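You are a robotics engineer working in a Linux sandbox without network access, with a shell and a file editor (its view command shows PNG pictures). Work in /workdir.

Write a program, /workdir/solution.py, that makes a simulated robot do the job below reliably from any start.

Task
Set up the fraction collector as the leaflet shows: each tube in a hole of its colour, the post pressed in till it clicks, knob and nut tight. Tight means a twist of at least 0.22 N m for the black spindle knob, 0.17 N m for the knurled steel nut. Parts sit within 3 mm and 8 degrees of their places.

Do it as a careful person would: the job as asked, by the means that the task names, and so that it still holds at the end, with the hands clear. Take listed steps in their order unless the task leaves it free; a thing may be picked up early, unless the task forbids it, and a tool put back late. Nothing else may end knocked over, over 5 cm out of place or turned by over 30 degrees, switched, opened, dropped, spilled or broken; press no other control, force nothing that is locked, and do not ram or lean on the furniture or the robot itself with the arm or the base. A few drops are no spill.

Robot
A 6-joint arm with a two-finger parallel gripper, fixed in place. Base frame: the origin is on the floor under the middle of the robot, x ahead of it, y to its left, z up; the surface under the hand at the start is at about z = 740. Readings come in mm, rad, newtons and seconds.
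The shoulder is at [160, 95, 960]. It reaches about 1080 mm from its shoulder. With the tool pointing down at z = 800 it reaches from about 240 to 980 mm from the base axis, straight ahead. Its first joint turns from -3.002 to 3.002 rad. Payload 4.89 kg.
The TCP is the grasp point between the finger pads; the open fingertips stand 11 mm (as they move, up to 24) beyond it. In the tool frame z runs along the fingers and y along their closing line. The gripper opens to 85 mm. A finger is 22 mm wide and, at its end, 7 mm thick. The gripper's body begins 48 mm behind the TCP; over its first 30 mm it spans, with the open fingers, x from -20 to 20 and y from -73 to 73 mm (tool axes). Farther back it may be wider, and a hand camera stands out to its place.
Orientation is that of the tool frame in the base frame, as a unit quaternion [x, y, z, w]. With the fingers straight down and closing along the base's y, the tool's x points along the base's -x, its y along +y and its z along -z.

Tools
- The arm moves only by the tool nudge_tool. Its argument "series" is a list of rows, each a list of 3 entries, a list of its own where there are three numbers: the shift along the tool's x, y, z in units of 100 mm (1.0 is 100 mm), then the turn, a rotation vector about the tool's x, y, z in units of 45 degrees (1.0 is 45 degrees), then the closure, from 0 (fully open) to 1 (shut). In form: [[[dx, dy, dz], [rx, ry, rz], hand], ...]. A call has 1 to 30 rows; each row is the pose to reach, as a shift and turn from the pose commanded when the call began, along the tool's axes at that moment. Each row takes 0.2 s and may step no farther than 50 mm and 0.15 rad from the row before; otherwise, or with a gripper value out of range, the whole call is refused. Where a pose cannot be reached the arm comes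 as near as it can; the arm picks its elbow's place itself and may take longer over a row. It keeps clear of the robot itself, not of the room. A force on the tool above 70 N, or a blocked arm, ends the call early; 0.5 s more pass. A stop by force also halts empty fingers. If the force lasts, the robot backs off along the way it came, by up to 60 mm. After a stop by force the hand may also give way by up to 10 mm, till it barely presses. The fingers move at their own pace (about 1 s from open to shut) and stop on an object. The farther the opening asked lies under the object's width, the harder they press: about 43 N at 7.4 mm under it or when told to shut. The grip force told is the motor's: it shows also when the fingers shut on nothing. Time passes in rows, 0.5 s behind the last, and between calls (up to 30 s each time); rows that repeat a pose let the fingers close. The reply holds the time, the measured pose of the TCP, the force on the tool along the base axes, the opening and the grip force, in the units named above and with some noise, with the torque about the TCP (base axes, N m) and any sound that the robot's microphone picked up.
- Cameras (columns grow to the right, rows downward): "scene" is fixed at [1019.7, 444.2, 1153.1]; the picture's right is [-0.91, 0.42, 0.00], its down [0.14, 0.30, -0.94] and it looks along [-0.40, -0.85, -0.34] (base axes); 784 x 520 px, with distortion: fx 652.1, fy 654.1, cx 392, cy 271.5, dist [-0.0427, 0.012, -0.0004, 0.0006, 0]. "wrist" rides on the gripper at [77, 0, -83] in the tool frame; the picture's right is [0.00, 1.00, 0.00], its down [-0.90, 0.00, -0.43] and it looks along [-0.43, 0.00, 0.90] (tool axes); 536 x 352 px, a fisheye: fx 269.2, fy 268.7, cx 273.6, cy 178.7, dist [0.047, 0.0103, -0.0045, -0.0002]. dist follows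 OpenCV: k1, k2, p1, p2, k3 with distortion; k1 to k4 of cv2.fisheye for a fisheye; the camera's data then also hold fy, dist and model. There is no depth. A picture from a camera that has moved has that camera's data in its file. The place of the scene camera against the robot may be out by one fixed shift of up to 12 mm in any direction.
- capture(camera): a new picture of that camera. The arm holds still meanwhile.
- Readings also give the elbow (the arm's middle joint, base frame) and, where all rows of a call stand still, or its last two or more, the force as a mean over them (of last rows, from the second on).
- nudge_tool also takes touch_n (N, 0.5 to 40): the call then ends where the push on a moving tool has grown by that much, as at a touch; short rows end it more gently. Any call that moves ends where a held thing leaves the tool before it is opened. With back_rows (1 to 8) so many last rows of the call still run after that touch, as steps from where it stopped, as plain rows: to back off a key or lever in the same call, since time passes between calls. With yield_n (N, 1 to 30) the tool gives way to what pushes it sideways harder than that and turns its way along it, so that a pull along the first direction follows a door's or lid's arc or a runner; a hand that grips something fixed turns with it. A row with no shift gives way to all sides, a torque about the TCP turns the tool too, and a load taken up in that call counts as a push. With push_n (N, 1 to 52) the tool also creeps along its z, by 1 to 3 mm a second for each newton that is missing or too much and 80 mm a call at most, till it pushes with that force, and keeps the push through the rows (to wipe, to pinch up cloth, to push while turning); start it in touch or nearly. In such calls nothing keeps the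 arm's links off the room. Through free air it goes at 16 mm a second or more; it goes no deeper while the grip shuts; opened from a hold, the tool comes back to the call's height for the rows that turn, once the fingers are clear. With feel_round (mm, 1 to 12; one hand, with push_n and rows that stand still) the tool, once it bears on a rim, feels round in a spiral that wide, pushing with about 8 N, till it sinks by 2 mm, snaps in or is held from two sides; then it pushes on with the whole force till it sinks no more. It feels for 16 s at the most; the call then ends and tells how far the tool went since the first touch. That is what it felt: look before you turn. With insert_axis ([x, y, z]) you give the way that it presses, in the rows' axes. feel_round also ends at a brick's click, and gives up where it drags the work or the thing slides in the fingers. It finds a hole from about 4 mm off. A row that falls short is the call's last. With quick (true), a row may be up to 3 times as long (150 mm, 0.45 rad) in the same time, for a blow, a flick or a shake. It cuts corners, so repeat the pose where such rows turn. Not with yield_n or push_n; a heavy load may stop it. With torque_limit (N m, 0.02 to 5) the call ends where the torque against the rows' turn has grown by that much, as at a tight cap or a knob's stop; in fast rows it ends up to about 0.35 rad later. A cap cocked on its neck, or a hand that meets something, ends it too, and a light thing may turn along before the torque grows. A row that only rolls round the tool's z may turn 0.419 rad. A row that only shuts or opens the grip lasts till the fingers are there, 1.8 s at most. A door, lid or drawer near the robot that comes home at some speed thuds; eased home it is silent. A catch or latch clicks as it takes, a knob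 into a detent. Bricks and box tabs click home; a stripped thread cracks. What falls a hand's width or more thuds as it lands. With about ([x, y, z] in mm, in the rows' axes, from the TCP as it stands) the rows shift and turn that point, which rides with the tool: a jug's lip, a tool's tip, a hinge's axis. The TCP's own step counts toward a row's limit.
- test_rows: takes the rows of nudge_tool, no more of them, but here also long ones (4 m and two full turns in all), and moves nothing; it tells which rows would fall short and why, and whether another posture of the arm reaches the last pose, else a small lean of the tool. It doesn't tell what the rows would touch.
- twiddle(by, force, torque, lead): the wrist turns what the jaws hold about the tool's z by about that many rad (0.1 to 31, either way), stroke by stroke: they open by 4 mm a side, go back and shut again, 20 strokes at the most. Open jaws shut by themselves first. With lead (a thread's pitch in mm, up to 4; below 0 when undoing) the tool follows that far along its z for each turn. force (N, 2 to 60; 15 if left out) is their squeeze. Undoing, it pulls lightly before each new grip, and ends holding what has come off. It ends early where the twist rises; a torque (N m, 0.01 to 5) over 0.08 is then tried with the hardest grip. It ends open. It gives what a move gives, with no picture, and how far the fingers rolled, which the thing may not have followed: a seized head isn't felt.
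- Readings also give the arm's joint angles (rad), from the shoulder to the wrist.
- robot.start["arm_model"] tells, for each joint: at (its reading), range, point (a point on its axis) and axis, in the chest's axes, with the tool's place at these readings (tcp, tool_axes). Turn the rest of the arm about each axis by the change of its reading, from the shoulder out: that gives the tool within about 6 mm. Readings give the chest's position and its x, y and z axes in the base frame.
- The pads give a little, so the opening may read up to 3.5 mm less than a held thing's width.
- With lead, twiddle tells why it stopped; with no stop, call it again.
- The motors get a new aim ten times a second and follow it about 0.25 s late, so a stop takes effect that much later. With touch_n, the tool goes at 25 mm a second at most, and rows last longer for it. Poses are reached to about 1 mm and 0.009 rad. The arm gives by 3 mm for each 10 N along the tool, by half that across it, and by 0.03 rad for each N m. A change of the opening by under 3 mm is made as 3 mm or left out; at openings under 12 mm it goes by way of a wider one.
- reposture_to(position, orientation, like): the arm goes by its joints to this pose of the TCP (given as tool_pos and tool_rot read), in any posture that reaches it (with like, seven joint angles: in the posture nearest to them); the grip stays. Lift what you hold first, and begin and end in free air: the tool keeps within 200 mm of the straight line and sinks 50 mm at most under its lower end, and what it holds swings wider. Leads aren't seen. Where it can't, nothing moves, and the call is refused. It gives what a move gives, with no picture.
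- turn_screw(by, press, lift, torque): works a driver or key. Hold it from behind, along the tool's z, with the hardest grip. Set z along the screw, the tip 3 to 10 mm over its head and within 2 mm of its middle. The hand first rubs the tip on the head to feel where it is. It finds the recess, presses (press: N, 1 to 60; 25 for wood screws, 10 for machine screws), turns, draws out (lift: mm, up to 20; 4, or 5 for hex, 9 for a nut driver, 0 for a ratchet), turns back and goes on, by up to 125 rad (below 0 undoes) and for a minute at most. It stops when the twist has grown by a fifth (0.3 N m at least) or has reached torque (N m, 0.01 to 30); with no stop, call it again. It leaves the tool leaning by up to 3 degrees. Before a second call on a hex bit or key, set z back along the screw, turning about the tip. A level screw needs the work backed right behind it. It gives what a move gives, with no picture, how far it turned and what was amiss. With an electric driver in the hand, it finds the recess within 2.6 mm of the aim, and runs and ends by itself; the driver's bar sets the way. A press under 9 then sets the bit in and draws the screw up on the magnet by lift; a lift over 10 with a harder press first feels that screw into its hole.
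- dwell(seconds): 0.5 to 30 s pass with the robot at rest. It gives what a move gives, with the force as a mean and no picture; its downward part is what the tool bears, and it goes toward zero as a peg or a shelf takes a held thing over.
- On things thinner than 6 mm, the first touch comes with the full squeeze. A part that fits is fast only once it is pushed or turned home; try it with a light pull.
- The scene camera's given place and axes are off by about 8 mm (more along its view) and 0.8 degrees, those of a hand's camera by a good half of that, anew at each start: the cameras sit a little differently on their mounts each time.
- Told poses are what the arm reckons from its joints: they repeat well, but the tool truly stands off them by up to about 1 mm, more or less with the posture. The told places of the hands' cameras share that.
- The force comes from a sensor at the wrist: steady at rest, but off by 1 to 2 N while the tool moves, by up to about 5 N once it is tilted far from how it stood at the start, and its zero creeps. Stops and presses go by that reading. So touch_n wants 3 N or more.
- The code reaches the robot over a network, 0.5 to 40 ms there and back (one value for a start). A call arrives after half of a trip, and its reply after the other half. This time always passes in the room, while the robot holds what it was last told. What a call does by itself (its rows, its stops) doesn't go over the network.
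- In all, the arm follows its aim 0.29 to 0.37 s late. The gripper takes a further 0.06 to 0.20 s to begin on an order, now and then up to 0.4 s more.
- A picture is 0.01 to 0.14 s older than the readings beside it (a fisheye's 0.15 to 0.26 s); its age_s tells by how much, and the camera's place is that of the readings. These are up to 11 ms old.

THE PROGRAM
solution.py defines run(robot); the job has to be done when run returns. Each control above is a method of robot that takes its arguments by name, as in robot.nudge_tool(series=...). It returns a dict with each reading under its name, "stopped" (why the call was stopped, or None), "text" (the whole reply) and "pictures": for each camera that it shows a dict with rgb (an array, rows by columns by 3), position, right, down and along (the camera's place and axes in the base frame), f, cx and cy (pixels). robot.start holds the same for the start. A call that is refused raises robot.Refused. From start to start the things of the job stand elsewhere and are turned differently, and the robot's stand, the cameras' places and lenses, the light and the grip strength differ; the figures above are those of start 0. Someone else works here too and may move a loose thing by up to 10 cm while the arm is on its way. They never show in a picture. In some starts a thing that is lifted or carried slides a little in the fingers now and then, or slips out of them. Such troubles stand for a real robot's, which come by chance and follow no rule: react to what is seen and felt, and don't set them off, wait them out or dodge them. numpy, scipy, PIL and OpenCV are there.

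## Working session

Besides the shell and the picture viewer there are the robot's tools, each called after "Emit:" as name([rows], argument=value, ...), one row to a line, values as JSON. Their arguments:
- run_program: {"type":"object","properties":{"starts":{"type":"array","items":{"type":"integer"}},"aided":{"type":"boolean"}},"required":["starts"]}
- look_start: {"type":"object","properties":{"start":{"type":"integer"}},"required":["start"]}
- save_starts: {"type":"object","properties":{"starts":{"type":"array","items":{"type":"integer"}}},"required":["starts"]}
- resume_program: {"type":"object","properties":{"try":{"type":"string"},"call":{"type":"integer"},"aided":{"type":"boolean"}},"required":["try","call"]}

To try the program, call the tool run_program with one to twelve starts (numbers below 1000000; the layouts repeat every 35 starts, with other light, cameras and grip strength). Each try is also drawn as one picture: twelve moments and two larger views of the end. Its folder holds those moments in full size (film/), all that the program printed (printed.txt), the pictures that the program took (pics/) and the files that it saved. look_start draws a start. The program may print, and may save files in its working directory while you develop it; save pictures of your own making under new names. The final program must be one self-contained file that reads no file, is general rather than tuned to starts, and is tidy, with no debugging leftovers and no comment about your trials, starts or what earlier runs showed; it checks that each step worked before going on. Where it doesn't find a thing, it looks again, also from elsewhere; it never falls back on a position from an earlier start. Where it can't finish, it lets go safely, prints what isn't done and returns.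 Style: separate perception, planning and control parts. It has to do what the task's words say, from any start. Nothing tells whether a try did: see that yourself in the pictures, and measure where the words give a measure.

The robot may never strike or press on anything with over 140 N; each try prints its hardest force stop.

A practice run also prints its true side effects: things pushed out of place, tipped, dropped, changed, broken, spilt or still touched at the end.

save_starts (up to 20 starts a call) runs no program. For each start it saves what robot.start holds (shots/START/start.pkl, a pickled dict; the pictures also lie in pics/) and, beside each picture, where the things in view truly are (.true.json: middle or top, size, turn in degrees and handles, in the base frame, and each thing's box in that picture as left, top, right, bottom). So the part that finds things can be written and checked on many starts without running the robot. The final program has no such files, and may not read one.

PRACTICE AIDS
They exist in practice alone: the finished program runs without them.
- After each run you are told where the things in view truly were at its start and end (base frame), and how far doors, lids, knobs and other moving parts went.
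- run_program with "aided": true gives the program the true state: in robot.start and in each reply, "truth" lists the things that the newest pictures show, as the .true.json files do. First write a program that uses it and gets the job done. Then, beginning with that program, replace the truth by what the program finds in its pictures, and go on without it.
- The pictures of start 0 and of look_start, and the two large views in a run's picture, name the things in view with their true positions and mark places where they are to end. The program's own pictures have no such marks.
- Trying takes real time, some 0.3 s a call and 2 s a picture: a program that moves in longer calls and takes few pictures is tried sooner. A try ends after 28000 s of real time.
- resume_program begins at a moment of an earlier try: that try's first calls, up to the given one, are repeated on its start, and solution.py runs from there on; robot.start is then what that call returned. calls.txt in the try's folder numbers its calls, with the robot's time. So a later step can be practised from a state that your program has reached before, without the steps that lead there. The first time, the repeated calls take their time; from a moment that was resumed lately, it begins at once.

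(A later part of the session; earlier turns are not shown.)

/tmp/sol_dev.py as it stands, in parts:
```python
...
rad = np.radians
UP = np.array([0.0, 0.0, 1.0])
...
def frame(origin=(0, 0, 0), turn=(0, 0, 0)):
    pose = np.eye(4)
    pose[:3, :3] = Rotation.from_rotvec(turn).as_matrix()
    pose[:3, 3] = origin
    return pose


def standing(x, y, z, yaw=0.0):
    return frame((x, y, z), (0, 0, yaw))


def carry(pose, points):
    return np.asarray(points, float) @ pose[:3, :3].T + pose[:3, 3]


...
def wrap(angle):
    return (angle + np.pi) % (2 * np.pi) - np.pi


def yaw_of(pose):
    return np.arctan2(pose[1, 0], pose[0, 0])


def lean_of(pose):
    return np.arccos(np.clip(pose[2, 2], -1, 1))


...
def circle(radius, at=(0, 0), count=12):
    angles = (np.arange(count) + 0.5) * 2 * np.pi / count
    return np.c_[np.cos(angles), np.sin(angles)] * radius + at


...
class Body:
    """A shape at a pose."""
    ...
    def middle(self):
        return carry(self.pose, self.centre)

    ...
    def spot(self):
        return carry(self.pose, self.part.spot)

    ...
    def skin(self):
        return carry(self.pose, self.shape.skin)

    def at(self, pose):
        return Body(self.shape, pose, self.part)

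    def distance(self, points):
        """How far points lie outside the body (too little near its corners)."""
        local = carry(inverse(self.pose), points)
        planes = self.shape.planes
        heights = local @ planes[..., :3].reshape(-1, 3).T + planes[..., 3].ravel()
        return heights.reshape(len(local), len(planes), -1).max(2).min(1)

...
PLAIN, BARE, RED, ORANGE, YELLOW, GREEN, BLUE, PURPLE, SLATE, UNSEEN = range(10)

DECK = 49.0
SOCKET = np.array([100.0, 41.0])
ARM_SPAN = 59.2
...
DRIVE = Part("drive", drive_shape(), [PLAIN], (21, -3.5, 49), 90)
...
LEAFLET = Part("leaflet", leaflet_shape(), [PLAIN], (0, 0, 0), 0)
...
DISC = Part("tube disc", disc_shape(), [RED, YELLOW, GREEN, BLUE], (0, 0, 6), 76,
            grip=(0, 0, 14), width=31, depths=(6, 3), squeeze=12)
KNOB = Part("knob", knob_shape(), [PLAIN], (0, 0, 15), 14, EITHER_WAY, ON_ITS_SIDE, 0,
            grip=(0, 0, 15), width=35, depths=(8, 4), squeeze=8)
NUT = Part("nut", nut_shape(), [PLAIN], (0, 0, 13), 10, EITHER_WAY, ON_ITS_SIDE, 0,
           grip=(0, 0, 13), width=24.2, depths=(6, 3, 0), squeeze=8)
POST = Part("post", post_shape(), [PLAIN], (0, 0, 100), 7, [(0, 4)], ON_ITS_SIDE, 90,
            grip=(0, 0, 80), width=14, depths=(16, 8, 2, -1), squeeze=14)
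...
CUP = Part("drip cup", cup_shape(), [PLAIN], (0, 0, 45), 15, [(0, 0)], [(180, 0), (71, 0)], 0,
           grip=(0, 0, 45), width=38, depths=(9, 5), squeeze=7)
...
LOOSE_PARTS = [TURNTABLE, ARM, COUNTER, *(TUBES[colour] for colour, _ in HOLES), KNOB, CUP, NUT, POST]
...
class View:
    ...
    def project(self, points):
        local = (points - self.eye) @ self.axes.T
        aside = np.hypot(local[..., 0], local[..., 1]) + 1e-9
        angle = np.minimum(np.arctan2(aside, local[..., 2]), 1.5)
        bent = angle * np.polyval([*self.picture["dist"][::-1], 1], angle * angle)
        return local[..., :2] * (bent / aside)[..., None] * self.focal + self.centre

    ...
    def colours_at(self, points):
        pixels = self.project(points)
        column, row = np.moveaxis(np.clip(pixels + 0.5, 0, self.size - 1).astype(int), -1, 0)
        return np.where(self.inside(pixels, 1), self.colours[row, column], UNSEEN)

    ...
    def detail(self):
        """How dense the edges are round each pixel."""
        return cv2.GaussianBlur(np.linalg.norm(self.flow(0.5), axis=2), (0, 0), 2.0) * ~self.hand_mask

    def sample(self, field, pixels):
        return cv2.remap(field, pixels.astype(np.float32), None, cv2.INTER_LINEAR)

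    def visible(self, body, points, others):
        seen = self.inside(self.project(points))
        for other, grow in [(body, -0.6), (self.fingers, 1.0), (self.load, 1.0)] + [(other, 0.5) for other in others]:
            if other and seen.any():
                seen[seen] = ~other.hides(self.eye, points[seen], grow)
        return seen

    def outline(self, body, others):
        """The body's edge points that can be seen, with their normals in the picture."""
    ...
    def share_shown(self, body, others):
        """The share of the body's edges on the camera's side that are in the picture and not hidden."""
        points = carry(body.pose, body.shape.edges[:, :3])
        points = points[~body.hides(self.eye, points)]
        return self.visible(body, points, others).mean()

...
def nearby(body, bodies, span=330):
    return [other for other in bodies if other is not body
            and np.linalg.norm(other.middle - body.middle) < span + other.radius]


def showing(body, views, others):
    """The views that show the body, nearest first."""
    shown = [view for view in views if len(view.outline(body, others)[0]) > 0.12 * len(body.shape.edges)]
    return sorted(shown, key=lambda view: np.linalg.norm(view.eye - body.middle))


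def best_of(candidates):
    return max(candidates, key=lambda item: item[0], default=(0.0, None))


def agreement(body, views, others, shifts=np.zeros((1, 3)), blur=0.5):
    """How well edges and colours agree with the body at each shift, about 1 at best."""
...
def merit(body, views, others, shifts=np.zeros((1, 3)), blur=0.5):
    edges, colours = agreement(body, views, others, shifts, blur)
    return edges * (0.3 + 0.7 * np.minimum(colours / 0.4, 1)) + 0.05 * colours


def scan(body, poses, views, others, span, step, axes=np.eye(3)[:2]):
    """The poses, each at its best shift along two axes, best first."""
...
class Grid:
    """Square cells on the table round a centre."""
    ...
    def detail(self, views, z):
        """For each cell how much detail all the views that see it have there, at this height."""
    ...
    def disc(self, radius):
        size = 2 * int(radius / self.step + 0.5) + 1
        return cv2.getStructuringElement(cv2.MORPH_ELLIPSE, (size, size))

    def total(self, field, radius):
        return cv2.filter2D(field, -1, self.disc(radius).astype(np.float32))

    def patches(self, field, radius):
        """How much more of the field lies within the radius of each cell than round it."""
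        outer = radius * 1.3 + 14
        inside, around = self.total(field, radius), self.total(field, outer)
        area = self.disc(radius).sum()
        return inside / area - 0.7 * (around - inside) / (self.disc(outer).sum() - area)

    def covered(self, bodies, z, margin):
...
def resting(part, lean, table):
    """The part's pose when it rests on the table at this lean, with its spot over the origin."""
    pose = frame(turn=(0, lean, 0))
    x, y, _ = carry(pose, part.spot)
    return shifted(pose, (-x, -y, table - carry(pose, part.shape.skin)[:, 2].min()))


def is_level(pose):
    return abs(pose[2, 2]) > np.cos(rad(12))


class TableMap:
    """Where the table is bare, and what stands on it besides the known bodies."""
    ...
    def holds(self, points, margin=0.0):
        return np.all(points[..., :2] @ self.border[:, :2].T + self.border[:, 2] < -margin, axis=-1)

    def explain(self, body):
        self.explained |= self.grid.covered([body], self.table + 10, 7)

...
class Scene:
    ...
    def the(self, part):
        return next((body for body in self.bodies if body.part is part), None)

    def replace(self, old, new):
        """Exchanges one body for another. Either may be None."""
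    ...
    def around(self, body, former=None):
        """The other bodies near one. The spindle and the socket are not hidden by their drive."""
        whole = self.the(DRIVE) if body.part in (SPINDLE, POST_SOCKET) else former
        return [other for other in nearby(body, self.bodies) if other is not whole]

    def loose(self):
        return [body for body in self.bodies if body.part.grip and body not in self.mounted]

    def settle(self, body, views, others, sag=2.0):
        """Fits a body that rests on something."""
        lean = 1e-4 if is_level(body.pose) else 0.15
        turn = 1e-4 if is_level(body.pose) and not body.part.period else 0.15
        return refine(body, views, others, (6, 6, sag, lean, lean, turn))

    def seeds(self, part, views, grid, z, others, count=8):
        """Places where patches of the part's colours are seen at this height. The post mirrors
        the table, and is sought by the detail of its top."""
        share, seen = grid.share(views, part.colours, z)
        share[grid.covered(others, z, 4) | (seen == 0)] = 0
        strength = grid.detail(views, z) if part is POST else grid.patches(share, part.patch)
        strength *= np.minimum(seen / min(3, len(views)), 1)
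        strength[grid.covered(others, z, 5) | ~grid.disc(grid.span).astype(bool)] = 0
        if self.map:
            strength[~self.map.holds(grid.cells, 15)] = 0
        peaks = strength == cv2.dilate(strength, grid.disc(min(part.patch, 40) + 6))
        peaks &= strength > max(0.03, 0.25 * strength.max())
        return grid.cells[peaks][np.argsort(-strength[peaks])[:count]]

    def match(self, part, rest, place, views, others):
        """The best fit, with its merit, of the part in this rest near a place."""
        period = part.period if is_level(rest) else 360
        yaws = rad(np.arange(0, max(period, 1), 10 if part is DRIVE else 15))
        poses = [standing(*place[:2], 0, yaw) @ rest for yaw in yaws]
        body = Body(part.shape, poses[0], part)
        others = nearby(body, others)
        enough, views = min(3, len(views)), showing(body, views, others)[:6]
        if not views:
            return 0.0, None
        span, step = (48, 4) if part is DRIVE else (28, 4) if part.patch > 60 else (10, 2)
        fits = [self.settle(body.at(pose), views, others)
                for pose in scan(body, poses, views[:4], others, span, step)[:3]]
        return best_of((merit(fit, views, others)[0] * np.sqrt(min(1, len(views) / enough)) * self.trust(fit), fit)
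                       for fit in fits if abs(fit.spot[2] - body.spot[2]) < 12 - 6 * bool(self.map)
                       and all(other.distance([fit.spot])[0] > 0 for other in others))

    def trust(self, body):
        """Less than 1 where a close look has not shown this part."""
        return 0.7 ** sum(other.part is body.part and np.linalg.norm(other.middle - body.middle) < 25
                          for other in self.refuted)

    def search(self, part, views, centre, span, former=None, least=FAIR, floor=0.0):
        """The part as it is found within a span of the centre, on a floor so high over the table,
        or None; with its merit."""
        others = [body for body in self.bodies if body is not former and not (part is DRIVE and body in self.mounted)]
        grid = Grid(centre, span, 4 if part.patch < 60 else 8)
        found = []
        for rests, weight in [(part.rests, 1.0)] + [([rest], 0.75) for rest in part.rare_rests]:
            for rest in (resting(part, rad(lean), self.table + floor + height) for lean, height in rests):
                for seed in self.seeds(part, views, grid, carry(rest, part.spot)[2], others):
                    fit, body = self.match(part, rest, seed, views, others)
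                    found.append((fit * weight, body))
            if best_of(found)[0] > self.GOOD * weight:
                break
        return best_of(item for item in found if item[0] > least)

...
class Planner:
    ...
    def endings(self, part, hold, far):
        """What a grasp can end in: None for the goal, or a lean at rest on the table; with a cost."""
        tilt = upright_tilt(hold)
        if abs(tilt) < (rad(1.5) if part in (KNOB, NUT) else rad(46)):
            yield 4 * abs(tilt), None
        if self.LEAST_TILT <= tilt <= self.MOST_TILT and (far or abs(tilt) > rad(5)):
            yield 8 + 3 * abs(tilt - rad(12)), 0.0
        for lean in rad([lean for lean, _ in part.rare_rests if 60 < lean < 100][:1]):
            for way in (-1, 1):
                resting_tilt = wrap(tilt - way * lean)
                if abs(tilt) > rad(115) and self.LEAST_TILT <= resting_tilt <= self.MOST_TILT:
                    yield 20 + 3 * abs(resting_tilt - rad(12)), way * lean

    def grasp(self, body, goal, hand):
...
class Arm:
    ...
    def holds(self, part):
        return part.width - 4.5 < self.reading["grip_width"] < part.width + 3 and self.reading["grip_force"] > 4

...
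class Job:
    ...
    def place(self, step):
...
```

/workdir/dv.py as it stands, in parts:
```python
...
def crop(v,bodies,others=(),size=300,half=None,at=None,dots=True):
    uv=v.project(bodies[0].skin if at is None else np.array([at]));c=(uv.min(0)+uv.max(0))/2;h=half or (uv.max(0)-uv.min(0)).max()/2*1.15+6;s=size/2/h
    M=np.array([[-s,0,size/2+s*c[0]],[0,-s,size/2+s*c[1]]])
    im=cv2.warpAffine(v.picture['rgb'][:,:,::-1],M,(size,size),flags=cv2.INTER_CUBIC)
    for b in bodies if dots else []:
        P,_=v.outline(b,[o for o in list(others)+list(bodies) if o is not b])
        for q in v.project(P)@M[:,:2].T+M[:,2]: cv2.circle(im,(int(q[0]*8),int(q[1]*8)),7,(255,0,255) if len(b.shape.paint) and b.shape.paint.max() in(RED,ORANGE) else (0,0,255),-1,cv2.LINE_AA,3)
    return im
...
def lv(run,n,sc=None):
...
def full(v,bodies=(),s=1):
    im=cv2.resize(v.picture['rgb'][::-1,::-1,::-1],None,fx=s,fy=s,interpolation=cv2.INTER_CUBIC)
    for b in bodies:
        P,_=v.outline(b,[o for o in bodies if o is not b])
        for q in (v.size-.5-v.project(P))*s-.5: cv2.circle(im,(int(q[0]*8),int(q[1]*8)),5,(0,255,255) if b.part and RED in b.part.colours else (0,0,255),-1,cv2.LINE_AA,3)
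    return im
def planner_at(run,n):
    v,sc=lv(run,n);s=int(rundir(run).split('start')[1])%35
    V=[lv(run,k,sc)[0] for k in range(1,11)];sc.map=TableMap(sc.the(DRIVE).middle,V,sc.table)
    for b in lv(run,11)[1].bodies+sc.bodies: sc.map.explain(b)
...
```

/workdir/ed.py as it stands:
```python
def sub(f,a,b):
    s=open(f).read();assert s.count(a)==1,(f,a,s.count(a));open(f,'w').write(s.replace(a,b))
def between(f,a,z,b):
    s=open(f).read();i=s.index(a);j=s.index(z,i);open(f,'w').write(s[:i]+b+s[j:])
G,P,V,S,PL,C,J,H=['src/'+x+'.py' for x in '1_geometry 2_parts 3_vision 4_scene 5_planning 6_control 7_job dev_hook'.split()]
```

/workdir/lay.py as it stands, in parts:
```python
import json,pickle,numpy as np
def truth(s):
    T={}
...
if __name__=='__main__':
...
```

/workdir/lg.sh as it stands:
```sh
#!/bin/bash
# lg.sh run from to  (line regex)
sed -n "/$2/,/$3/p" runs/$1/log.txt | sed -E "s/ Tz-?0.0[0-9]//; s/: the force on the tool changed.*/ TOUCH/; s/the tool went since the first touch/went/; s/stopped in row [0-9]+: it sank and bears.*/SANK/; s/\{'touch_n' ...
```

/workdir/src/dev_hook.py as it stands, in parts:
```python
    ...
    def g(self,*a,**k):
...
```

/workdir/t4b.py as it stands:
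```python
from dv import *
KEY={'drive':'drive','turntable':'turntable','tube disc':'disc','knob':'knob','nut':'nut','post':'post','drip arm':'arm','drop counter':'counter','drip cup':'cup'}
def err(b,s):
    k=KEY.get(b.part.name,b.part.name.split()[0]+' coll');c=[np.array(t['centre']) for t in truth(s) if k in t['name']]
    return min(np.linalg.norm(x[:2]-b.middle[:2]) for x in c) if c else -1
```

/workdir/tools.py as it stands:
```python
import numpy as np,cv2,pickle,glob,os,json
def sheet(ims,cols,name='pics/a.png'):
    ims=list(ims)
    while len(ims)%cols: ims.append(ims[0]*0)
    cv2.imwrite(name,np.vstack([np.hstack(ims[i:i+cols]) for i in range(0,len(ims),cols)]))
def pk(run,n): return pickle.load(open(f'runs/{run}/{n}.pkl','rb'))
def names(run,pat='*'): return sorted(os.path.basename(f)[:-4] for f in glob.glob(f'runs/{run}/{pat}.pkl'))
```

```bash
cd /workdir && export OMP_NUM_THREADS=1 && cat >> dv.py <<'EOF'
def topmap(run,n,at=None,span=330,s=1.4):
    v,sc,pl=planner_at(run,n);at=pl.scene.the(DRIVE).middle if at is None else np.array(at,float)
    V=[lv(run,k,sc)[0] for k in range(1,11)];g=Grid(at,span,1/s);ims=[]
    for u in V:
        px=u.project(g.cells+sc.table*UP);im=u.sample(u.image,px);im[(u.colours_at(g.cells+sc.table*UP)==UNSEEN)]=np.nan;ims.append(im)
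    im=np.nan_to_num(np.nanmedian(ims,0)).astype(np.uint8)[:,:,::-1].copy();im2=im.copy()
    q=lambda p:tuple(((p[:2]-at[:2]+g.span)*s).astype(int))
    for p in pl.fixtures: cv2.circle(im2,q(p),1,(0,0,255) if p[2]<sc.table+40 else (255,0,255),-1)
    for b in sc.bodies:
        for p in b.skin[::3]: cv2.circle(im2,q(p),0,(0,255,255),-1)
    return np.hstack([im[::-1],im2[::-1]])
EOF
python -W ignore - <<'EOF'
from dv import *
a=topmap('023_start61',52,(700,350,0),200,1.5);b=topmap('023_start65',89,(170,760,0),200,1.5)
cv2.imwrite('pics/a.png',np.vstack([a,b]))
EOF
```

```text
(no output)
```

View /workdir/pics/a.png

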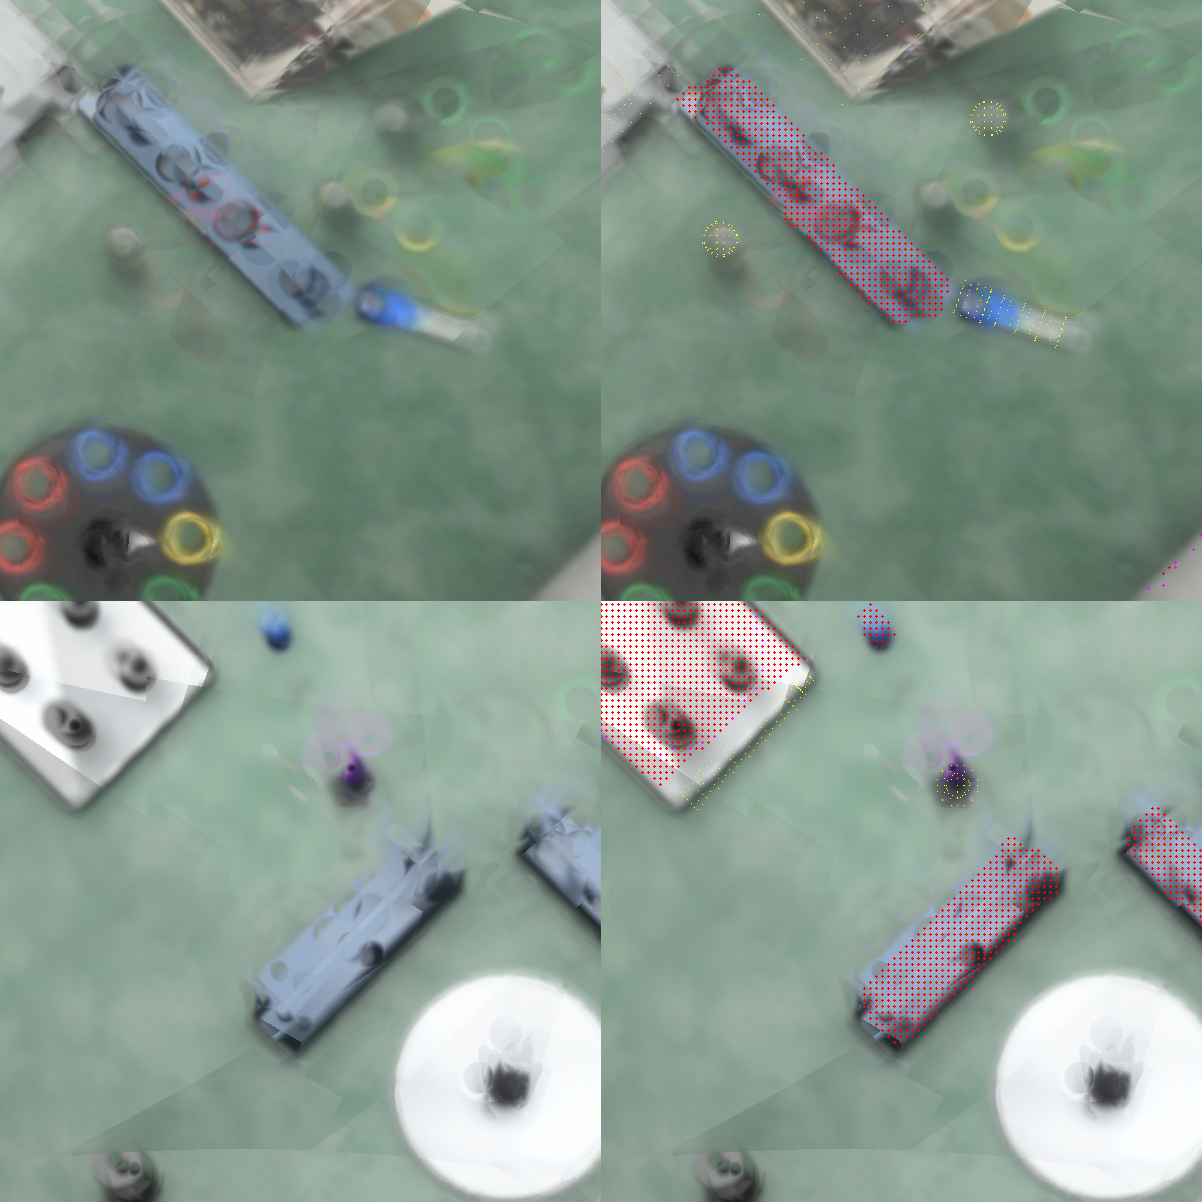

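```bash
cd /workdir && export OMP_NUM_THREADS=1 && cat t21.py | head -30; cat > t24.py <<'EOF'
from dv import *
r='023_start65'
v,sc=lv(r,11);_,_,pl=planner_at(r,11);sc.map=pl.scene.map
sc.bodies=[b for b in sc.bodies if b.part is not POST]
V=[lv(r,k,sc)[0] for k in range(1,11)]
c=carry(sc.the(LEAFLET).pose,(0,-170,0));g=Grid(c,560,4);rest=resting(POST,0,sc.table+4)
for seed in sc.seeds(POST,V,g,carry(rest,POST.spot)[2],sc.bodies,count=20):
    m,b=sc.match(POST,rest,seed,V,sc.bodies);print(seed,'%.2f'%m,b and b.origin)
m,b=sc.match(POST,rest,np.array([251,767,0.]),V,sc.bodies);print('true',m,b.origin,np.degrees(yaw_of(b.pose)))
sh=showing(b,V,sc.bodies);print([(u.n,round(float(merit(b,[u],sc.bodies)[0]),2)) for u in sh])
sheet(sum([[crop(u,[b],size=200,dots=False),crop(u,[b],size=200)] for u in sh[:6]],[]),6)
EOF
python t24.py
```

```text
from dv import *
from t4b import err
for r in sys.argv[1:]:
    s=int(r.split('start')[1])%35;v,sc=lv(r,11);V=[lv(r,n,sc)[0] for n in range(1,11)];t=time.time()
    sc.bodies=[b for b in sc.bodies if b.part in (DRIVE,DISC,LEAFLET)];sc.map=TableMap(sc.the(DRIVE).middle,V,740);out=[]
    for b in sc.bodies: sc.map.explain(b)
    for part in LOOSE_PARTS:
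        m,b=sc.search(part,V,carry(sc.the(LEAFLET).pose,(0,-170,0)),560,least=sc.SOME);sc.replace(None,b)
        if m<.47 or err(b,s)>5 or part is POST: out.append('%s %.2f e%.0f%s'%(part.name,m,err(b,s) if b else -1,'' if not b or lean_of(b.pose)<.1 else '@%d'%np.degrees(lean_of(b.pose))))
    print(r,'; '.join(out),round(time.time()-t),flush=True)
[620.024 350.601   0.   ] 0.04 [608.297 357.487 743.666]
[720.024 566.601   0.   ] 0.13 [709.712 562.491 744.976]
[700.024 586.601   0.   ] 0.17 [688.747 595.215 743.941]
[656.024 470.601   0.   ] 0.12 [651.332 460.797 743.912]
[624.024 482.601   0.   ] 0.06 [630.482 476.355 745.03 ]
[264.024 950.601   0.   ] 0.10 [261.475 960.186 744.303]
[556.024 414.601   0.   ] 0.13 [546.455 410.394 746.943]
[588.024 386.601   0.   ] 0.04 [596.062 392.514 743.676]
[208.024 958.601   0.   ] 0.08 [218.657 962.547 744.923]
[568.024 406.601   0.   ] 0.08 [558.415 419.435 745.943]
[700.024 566.601   0.   ] 0.15 [691.865 571.809 742.795]
[248.024 766.601   0.   ] 0.45 [250.536 768.587 743.918]
[664.024 574.601   0.   ] 0.18 [674.502 584.345 742.379]
[716.024 602.601   0.   ] 0.13 [705.286 614.092 742.113]
[672.024 602.601   0.   ] 0.22 [681.07  602.48  744.581]
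[764.024 446.601   0.   ] 0.03 [763.439 455.62  745.065]
[516.024 794.601   0.   ] 0.08 [527.527 784.854 744.15 ]
[584.024 730.601   0.   ] 0.06 [571.688 741.84  742.419]
[112.024 298.601   0.   ] 0.25 [ 99.456 294.058 744.491]
[684.024 442.601   0.   ] 0.08 [673.755 432.854 745.351]
true 0.45685207957216833 [250.561 768.631 743.895] 46.963667405599374
[(6, 0.38), (5, 0.51), (8, 0.27), (4, 0.09), (2, 0.09)]
```

View /workdir/pics/a.png

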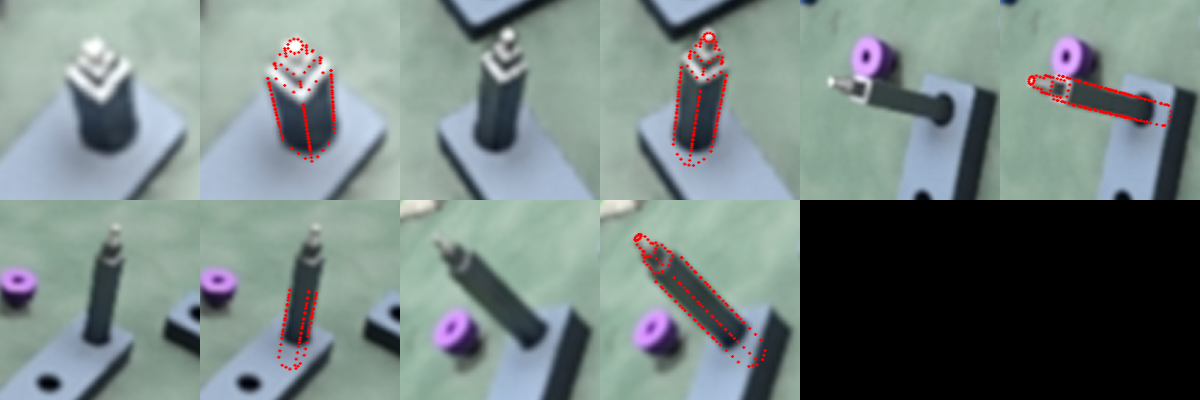

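```bash
cd /workdir && export OMP_NUM_THREADS=1 && ./lg.sh 023_start67 "STEP knob" "STEP yellow" | grep -v "^ \.[0-9]* n.*/0$" | cut -c1-150 | head -64; python - <<'EOF'
from dv import *
ims=[]
for n in (45,47,48,49,50,51,52,53):
    v,sc=lv('023_start67',n)
    ims.append(cv2.resize(full(v,[b for b in sc.bodies if b.part is KNOB]),(400,263),interpolation=cv2.INTER_AREA))
sheet(ims,3)
EOF
```

```text
== STEP knob call 106
 grasp knob(533.2,-296.1,-1.1 y-0.0) 533.2,-296.1,29.1 h-32 t0.0 o48 None slack 9.9 0.6s
 view 43 643.7,-227.8,85.2 h-32 t-0.1
 view 44 532.2,-296.5,58.9 h-32 t0.1
 confirm [43, 44] 0.63 knob(532.6,-295.5,-0.5 y0.0) d [-0.6 0.6 0.5]
 confirm [43, 44] 0.34 knob(532.0,-295.1,22.0 y-180.0 l180) d [-1.2 1. 1. ]
 grasp knob(532.6,-295.5,-0.5 y0.0) 532.6,-295.5,29.6 h-32 t0.0 o48 None slack 9.9 0.5s
 .112 T5 n10 532.6,-295.3,29.2 h-32 t0.1 F[-0.8 -0.7 0.4] w48.0/0
 .113 n3 532.5,-295.3,29.3 h-32 t0.1 F[-0.8 -0.7 0.5] w35.7/24
 .114 T14 n6 532.5,-295.5,78.8 h-32 t0.1 F[-0.9 0.1 -0.5] w35.7/24
 .115 n16 541.6,-377.0,179.3 h-36 t-0.1 F[-0.5 0.3 -0.2] w27.3/0 heard: thud stopped in row 6: the held thing left the tool; the commanded pose is now
!! TROUBLE the knob slipped out of the fingers
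 grasp knob(541.6,-377.0,-1.0 y0.0) 541.6,-377.0,29.1 h-68 t0.0 o48 None slack 9.9 0.7s
 view 45 668.0,-408.1,85.6 h-78 t0.2
 view 46 541.1,-376.9,59.3 h-68 t-0.4
 confirm [45, 46] 0.01 knob(547.8,-381.4,-1.1 y0.0) d [ 6.2 -4.3 -0. ]
 confirm [45, 46] 0.00 knob(545.2,-383.4,21.0 y180.0 l180) d [ 3.6 -6.3 0. ]
 search knob None 0s
 view 47 519.6,-336.9,217.2 h-58 t0.3
 view 48 410.5,-515.0,174.5 h-58 t0.0
 view 49 728.3,-319.1,174.7 h-58 t-0.1
 search knob knob(421.7,-302.4,-1.3 y-0.0) 0.34 3s
 grasp knob(421.7,-302.4,-1.3 y-0.0) 421.7,-302.4,28.9 h-130 t0.0 o48 None slack 4.1 0.9s
 view 50 319.3,-376.5,85.2 h-80 t-0.2
 view 51 421.8,-302.4,58.5 h-130 t-0.1
 confirm [50, 51] 0.01 knob(417.2,-297.0,-1.0 y-0.0) d [-4.5 5.4 0.3]
 confirm [50, 51] 0.02 knob(414.9,-296.6,20.1 y-180.0 l180) d [-6.8 5.8 -0.6]
 search knob knob(414.2,-325.2,21.2 y180.0 l180) 0.72 0s
 confirm [51] 0.72 knob(414.1,-325.3,21.3 y180.0 l180) d [-0.1 -0. 0. ]
 grasp knob(414.1,-325.3,21.3 y180.0 l180) 406.5,-333.5,21.8 h47 t36.0 o48 -1.5707963267948966 slack 1.6 2.0s
 view 52 417.2,-323.1,143.8 h-3 t33.8
 view 53 407.0,-333.9,60.5 h47 t36.2
 confirm [52, 53] -0.00 knob(419.5,-320.5,21.0 y180.0 l180) d [ 5.4 4.8 -0.2]
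 confirm [52, 53] 0.00 knob(419.1,-328.2,-1.0 y-0.0) d [ 5. -2.9 -0.2]
 search knob None 0s
 view 54 370.5,-358.2,242.6 h37 t33.9
 view 55 566.0,-444.1,166.4 h38 t-0.1
 view 56 339.5,-145.8,167.1 h37 t-0.0
 search knob None 3s
 view 57 790.7,-273.0,328.7 h-80 t0.2
 view 58 694.6,-452.5,329.4 h-16 t0.1
 view 59 556.9,-602.0,329.3 h-161 t-0.0
 view 60 333.8,-731.7,331.0 h-94 t0.2
 view 61 468.1,-664.9,328.5 h52 t-0.2
 view 62 241.9,-757.7,328.9 h-77 t-0.5
 search knob knob(579.6,-128.7,18.1 y-180.0 l180) 0.49 1s
 grasp knob(579.6,-128.7,18.1 y-180.0 l180) 568.7,-126.0,18.6 h-14 t36.0 o48 -1.5707963267948966 slack -1.5 1.1s
 view 63 582.8,-246.0,89.0 h-14 t18.0
 view 64 568.9,-125.6,57.7 h-14 t35.7
 confirm [63, 64] 0.43 knob(581.0,-130.0,19.0 y-180.0 l180) d [ 1.4 -1.4 0.8]
 confirm [63, 64] 0.24 knob(576.6,-129.7,-5.5 y0.0) d [-3. -1. -1.7]
 search knob knob(576.9,-128.6,22.0 y-180.0 l180) 0.58 0s
 confirm [64] 0.57 knob(576.5,-128.6,22.2 y-180.0 l180) d [-0.4 0. 0.3]
 grasp knob(576.5,-128.6,22.2 y-180.0 l180) 565.5,-125.9,22.7 h-14 t36.0 o48 -1.5707963267948966 slack 2.6 1.1s
 .158 T5 n12 566.0,-126.7,23.9 h-14 t36.3 F[1.5 2.8 0.5] Tz-0.23 w48.3/0
 .159 n3 565.5,-125.8,25.1 h-14 t36.6 F[1.5 4. 4.7] Tz-0.31 w34.8/22
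 .160 T14 n6 565.5,-126.2,72.6 h-14 t36.4 F[ 1.2 3.4 -2.1] Tz-0.31 w34.8/21
 set_down -1.5707963267948966
 .161 n16 587.3,-131.3,72.9 h-43 t-53.5 F[-3.1 -4.9 1.2] Tz-0.67 w34.8/21
 held 0.43 d [-0.2 -1.1 0. ] a0.0
 view 65 587.3,-131.3,72.9 h-43 t-53.5
 .163 n4 588.6,-129.4,47.9 h-43 t-53.5 F[-3.1 -5.4 0.5] Tz-0.69 w34.8/21
 .164 T3.5 n14 589.0,-129.7,28.8 h-43 t-53.5 F[-2.9 -5.1 2. ] Tz-0.63 w34.8/21 stopped in row 12 TOUCH
 grasp knob(586.2,-128.6,17.3 y-132.5 l90) 567.1,-110.6,27.5 h137 t-48.0 o48 0.0 slack 8.6 0.0s
```

View /workdir/pics/a.png

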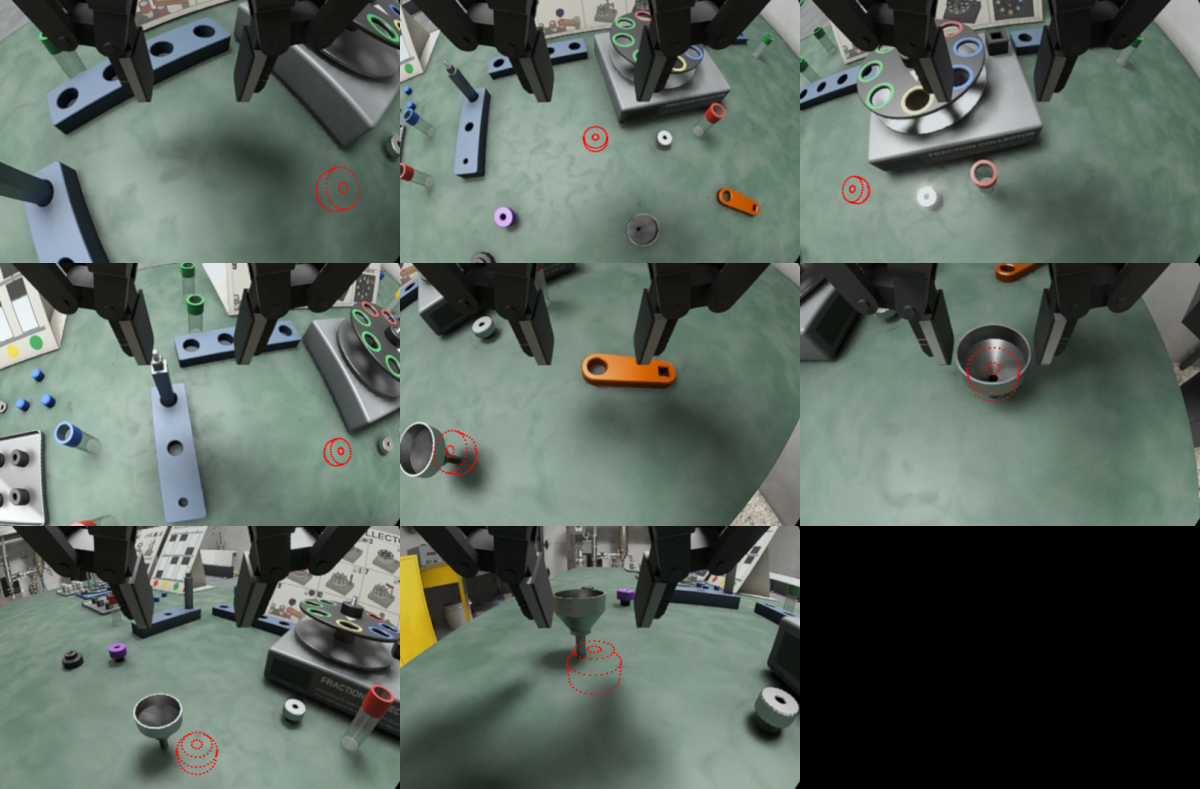

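```bash
cd /workdir && export OMP_NUM_THREADS=1 && grep "cup" runs/023_start67/log.txt | grep -o "search drip cup.*\|drip cup([^)]*)" | head -5; python - <<'EOF'
from dv import *
v,sc=lv('023_start67',51);cup=sc.the(CUP);print(cup.origin)
b=Body(KNOB.shape,standing(414.1,-325.3,761.3)@frame(turn=(0,np.pi,0)),KNOB)
print(len(v.outline(b,[])[0]),len(v.outline(b,[cup])[0]),len(b.shape.edges),merit(b,[v],[cup]),agreement(b,[v],[cup]))
v2,sc2=lv('023_start67',47)
sheet([crop(v,[b],[cup],size=300,half=50),crop(v,[cup],size=300,half=50),crop(v2,[cup],size=300,half=30)],3)
EOF
./lg.sh 023_start67 "STEP knob" "STEP yellow" | grep -v "^ \.[0-9]* n.*/0$" | cut -c1-130 | sed -n '65,200p' | grep -v "^ \.\|view" | head -30
```

```text
search drip cup drip cup(426.2,-295.3,-1.5 y-0.0) 0.67 1s
drip cup(427.8,-293.9,-3.9 y-0.0)
drip cup(427.8,-293.9,-3.9 y-0.0)
drip cup(427.9,-295.7,-0.7 y0.0)
drip cup(427.9,-295.7,-0.7 y0.0)
[ 427.781 -293.883  736.124]
83 13 116 [0.722] (array([0.672]), array([1.]))
 confirm [66, 67] 0.39 knob(584.9,-126.4,14.3 y-104.3 l83) d [-1.3 2.1 -3.1]
 search knob knob(575.3,-116.8,-0.6 y0.0) 0.40 0s
 confirm [67] 0.41 knob(575.4,-116.8,-0.7 y0.0) d [ 0.2 -0.1 -0. ]
 grasp knob(584.9,-126.4,14.3 y-104.3 l83) 565.9,-108.4,26.3 h137 t-48.0 o48 0.0 slack 7.4 0.0s
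 set_down 0.0
 held 0.41 d [ 0.1 -0.8 1.2] a0.0
 grasp knob(577.6,-117.5,1.6 y154.7) 577.6,-117.5,31.8 h-13 t0.0 o48 None slack 9.9 0.5s
 confirm [69, 70] 0.65 knob(574.4,-116.2,-0.7 y154.7) d [-3.2 1.4 -2.3]
 confirm [69, 70] 0.35 knob(571.7,-116.0,25.2 y25.3 l180) d [-5.9 1.6 1.5]
 grasp knob(574.4,-116.2,-0.7 y154.7) 574.4,-116.2,29.5 h-13 t0.0 o48 None slack 9.9 0.4s
 held 0.63 d [-0.5 -0.9 0. ] a0.0
 held 0.60 d [-0.7 -0.9 0. ] a0.0
 confirm [72, 71] 0.70 tube disc(530.7,-544.7,91.2 y-135.1) d [ 1.1 -0.6 0.3]
 insert seat 531.0,-543.6,140.5 h-49 t0.1
 held 0.63 d [-0.4 -0.8 -0. ] a0.0
 inserted True err [-0.1 -0.1 7.9] aside 4.9
 twist 0.36
 confirm [74] 0.71 knob(531.0,-545.1,111.0 y-135.2) d [ 0.3 -0.4 0. ]
== STEP yellow tube call 214
```

View /workdir/pics/a.png

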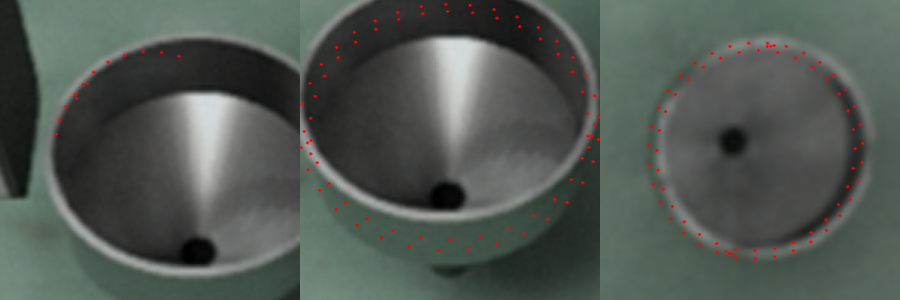

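```bash
cd /workdir && export OMP_NUM_THREADS=1 && cat > t25.py <<'EOF'
from dv import *
def footing(sc,body,views,others):
    grid=Grid(body.middle,body.radius+20,5);z=body.middle[2] if not is_level(body.pose) else body.spot[2]
    ring=grid.cells[grid.covered([body],z,19)&~grid.covered([body],z,7)]+sc.table*UP
    f=np.concatenate([v.colours_at(ring[v.visible(body,ring,others)]) for v in views])
    f=f[f!=UNSEEN]
    return np.isin(f,(BARE,SLATE)).mean()
for r in sorted(glob.glob('runs/019_*')+glob.glob('runs/020_*')+glob.glob('runs/023_*')):
    r=r[5:]
    if r=='020_start61': continue
    v,sc=lv(r,11);V=[lv(r,k,sc)[0] for k in range(1,11)];out=[]
    for b in sc.loose():
        if b.part.patch>60: continue
        o=sc.around(b);sh=showing(b,V,o)[:6];f=footing(sc,b,sh,o);s=max(u.share_shown(b,o) for u in sh)
        if f<.8 or s<.75: out.append('%s f%.2f s%.2f'%(b.part.name,f,s))
    print(r,'; '.join(out))
EOF
python t25.py
```

```text
019_start10 post f0.77 s1.00
019_start11 drip arm f0.74 s1.00; post f0.59 s1.00
019_start12 
019_start13 
019_start14 drip arm f0.72 s1.00
019_start16 
019_start31 drip arm f0.64 s1.00; drop counter f0.74 s1.00; red tube f0.65 s1.00; post f0.46 s1.00
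019_start5 drip arm f0.75 s1.00
019_start6 drip arm f0.78 s1.00; post f0.61 s1.00
019_start8 blue tube f0.73 s1.00
020_start41 drip arm f0.77 s1.00; post f0.72 s1.00
020_start43 blue tube f0.73 s1.00; post f0.76 s1.00
020_start50 post f0.68 s1.00
020_start52 
020_start54 drip arm f0.70 s1.00; post f0.59 s1.00
020_start55 
020_start56 drip arm f0.76 s1.00
020_start57 drip arm f0.74 s1.00; post f0.54 s1.00
020_start58 
023_start59 
023_start60 post f0.77 s1.00
023_start61 
023_start62 
023_start63 
023_start64 
023_start65 drip arm f0.72 s1.00; post f0.62 s1.00
023_start67 
023_start68 
023_start69 drip arm f0.78 s1.00; post f0.76 s1.00
```

```bash
cd /workdir && export OMP_NUM_THREADS=1 && python - <<'EOF'
from ed import *
between(S,'    def seeds(self','    def search(self','''    def seeds(self, part, views, grid, z, others, count=8):
        """Places where patches of the part's colours are seen at this height. The post mirrors
        the table, and is sought by the detail of its top, above all over a rack."""
        share, seen = grid.share(views, part.colours, z)
        share[grid.covered(others, z, 4) | (seen == 0)] = 0
        if part is POST:
            rack = grid.total(grid.share(views, [SLATE], self.table + RACK)[0], 18) / grid.disc(18).sum()
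            strength = grid.detail(views, z) * (0.4 + np.minimum(2 * rack, 1))
        else:
            strength = grid.patches(share, part.patch)
        strength *= np.minimum(seen / min(3, len(views)), 1)
        strength[grid.covered(others, z, 5) | ~grid.disc(grid.span).astype(bool)] = 0
        if self.map:
            strength[~self.map.holds(grid.cells, 15)] = 0
        peaks = strength == cv2.dilate(strength, grid.disc(min(part.patch, 40) + 6))
        peaks &= strength > max(0.03, 0.25 * strength.max())
        return grid.cells[peaks][np.argsort(-strength[peaks])[:count]]

    def match(self, part, rest, place, views, others):
        """The best fit, with its merit, of the part in this rest near a place."""
        period = part.period if is_level(rest) else 360
        yaws = rad(np.arange(0, max(period, 1), 10 if part is DRIVE else 15))
        poses = [standing(*place[:2], 0, yaw) @ rest for yaw in yaws]
        body = Body(part.shape, poses[0], part)
        others = nearby(body, others)
        enough, views = min(3, len(views)), showing(body, views, others)[:6]
        if not views:
            return 0.0, None
        span, step = (48, 4) if part is DRIVE else (28, 4) if part.patch > 60 else (10, 2)
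        fits = [self.settle(body.at(pose), views, others)
                for pose in scan(body, poses, views[:4], others, span, step)[:3]]
        witness = np.sqrt(min(1, len(views) / enough))
        return best_of((merit(fit, views, others)[0] * witness * self.trust(fit, views, others), fit)
                       for fit in fits if abs(fit.spot[2] - body.spot[2]) < 12 - 6 * bool(self.map))

    def trust(self, body, views, others):
        """Less than 1 for a fit that lies in another body, is mostly hidden, has no bare table
        round it, or is where a close look has not shown this part."""
        if any(other.distance([body.spot])[0] < 0 or other.part.grip and body.distance(other.skin).min() < -6
               for other in others):
            return 0.0
        trust = min(1, max(view.share_shown(body, others) for view in views) / 0.5)
        if body.part.patch < 60 and body.skin[:, 2].min() < self.table + RACK:
            trust *= min(1, self.footing(body, views, others) / (0.4 if is_level(body.pose) else 0.8)) ** 2
        return trust * 0.7 ** sum(other.part is body.part and np.linalg.norm(other.middle - body.middle) < 25
                                  for other in self.refuted)

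    def footing(self, body, views, others):
        """The share of the ground round a body that is seen to be table or rack."""
        grid, z = Grid(body.middle, body.radius + 20, 5), body.middle[2]
        ring = grid.cells[grid.covered([body], z, 20) & ~grid.covered([body], z, 8)] + self.table * UP
        colours = np.concatenate([view.colours_at(ring[view.visible(body, ring, others)]) for view in views])
        return (np.isin(colours, (BARE, SLATE)).sum() + 1) / ((colours != UNSEEN).sum() + 1)

''')
sub(P,'DECK = 49.0\n','DECK, RACK = 49.0, 24.0\n')
sub(PL,'''        for lean in rad([lean for lean, _ in part.rare_rests if 60 < lean < 100][:1]):
            for way in (-1, 1):
                resting_tilt = wrap(tilt - way * lean)
                if abs(tilt) > rad(115) and self.LEAST_TILT <= resting_tilt <= self.MOST_TILT:
                    yield 20 + 3 * abs(resting_tilt - rad(12)), way * lean
''','''        for lean in rad([lean for lean, _ in part.rare_rests if 60 < lean < 100][:1]):
            resting_tilt = wrap(tilt - np.sign(tilt) * lean)
            if abs(tilt) > rad(56) and self.LEAST_TILT <= resting_tilt <= self.MOST_TILT:
                yield 22 + 3 * abs(resting_tilt - rad(12)), np.sign(tilt) * lean
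''')
EOF
cat > t21.py <<'EOF'
from dv import *
from t4b import err
for r in sys.argv[1:]:
    r=os.path.basename(r)
    if r=='020_start61': continue
    s=int(r.split('start')[1])%35;v,sc=lv(r,11);V=[lv(r,n,sc)[0] for n in range(1,11)];t=time.time()
    sc.bodies=[b for b in sc.bodies if b.part in (DRIVE,DISC,LEAFLET)];sc.map=TableMap(sc.the(DRIVE).middle,V,740);out=[]
    for b in sc.bodies: sc.map.explain(b)
    for part in LOOSE_PARTS:
        m,b=sc.search(part,V,carry(sc.the(LEAFLET).pose,(0,-170,0)),560,least=sc.SOME);sc.replace(None,b)
        if m<.42 or err(b,s)>5 and part is not NUT: out.append('%s %.2f e%.0f%s'%(part.name,m,err(b,s) if b else -1,'' if not b or lean_of(b.pose)<.1 else '@%d'%np.degrees(lean_of(b.pose))))
    print(r,'; '.join(out),round(time.time()-t),flush=True)
EOF
ls -d runs/01[78]_* | tr '\n' ' '; (python t21.py runs/023_* runs/01[78]_* > /tmp/a.txt 2>&1 &  python t21.py runs/019_* runs/020_* > /tmp/b.txt 2>&1; wait); cat /tmp/a.txt /tmp/b.txt
```

```text
runs/017_start18 runs/017_start26 runs/017_start7 runs/017_start9 runs/018_start1 runs/018_start18 runs/018_start2 runs/018_start26 runs/018_start3 runs/018_start4 runs/018_start5 runs/018_start9 023_start59 green tube 0.42 e3 14
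023_start60  11
023_start61 blue tube 0.33 e2@91 31
023_start62  17
023_start63 post 0.32 e2 26
023_start64  18
023_start65 green tube 0.42 e1 33
023_start67  18
023_start68  14
023_start69  12
017_start18  11
017_start26 blue tube 0.36 e2@90 19
017_start7 yellow tube 0.29 e1@48; red tube 0.40 e1; green tube 0.40 e1 22
017_start9  16
018_start1  11
018_start18  10
018_start2 red tube 0.41 e1 26
018_start26 blue tube 0.36 e1@90 13
018_start3  10
018_start4  10
Traceback (most recent call last):
  File "/workdir/t21.py", line 6, in <module>
    s=int(r.split('start')[1])%35;v,sc=lv(r,11);V=[lv(r,n,sc)[0] for n in range(1,11)];t=time.time()
                                       ~~^^^^^^
  File "/workdir/dv.py", line 26, in lv
    d=pickle.load(open(f'{rundir(run)}/v{n:03d}.pkl','rb'));p=d['picture'];p['rgb']=cv2.imdecode(p['rgb'],1)
                  ~~~~^^^^^^^^^^^^^^^^^^^^^^^^^^^^^^^^^^^^
FileNotFoundError: [Errno 2] No such file or directory: '/workdir/runs/018_start5/v011.pkl'
019_start10  16
019_start11  11
019_start12 red tube 0.39 e2 25
019_start13  19
019_start14  18
019_start16  27
019_start31 red tube 0.42 e2; green tube 0.31 e1 55
019_start5  13
019_start6 green tube 0.41 e2; green tube 0.35 e1; post 0.39 e0 29
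019_start8 green tube 0.40 e1 17
020_start41  16
020_start43  13
020_start50  10
020_start52  10
020_start54  10
020_start55  12
020_start56  12
020_start57  11
020_start58  14
```

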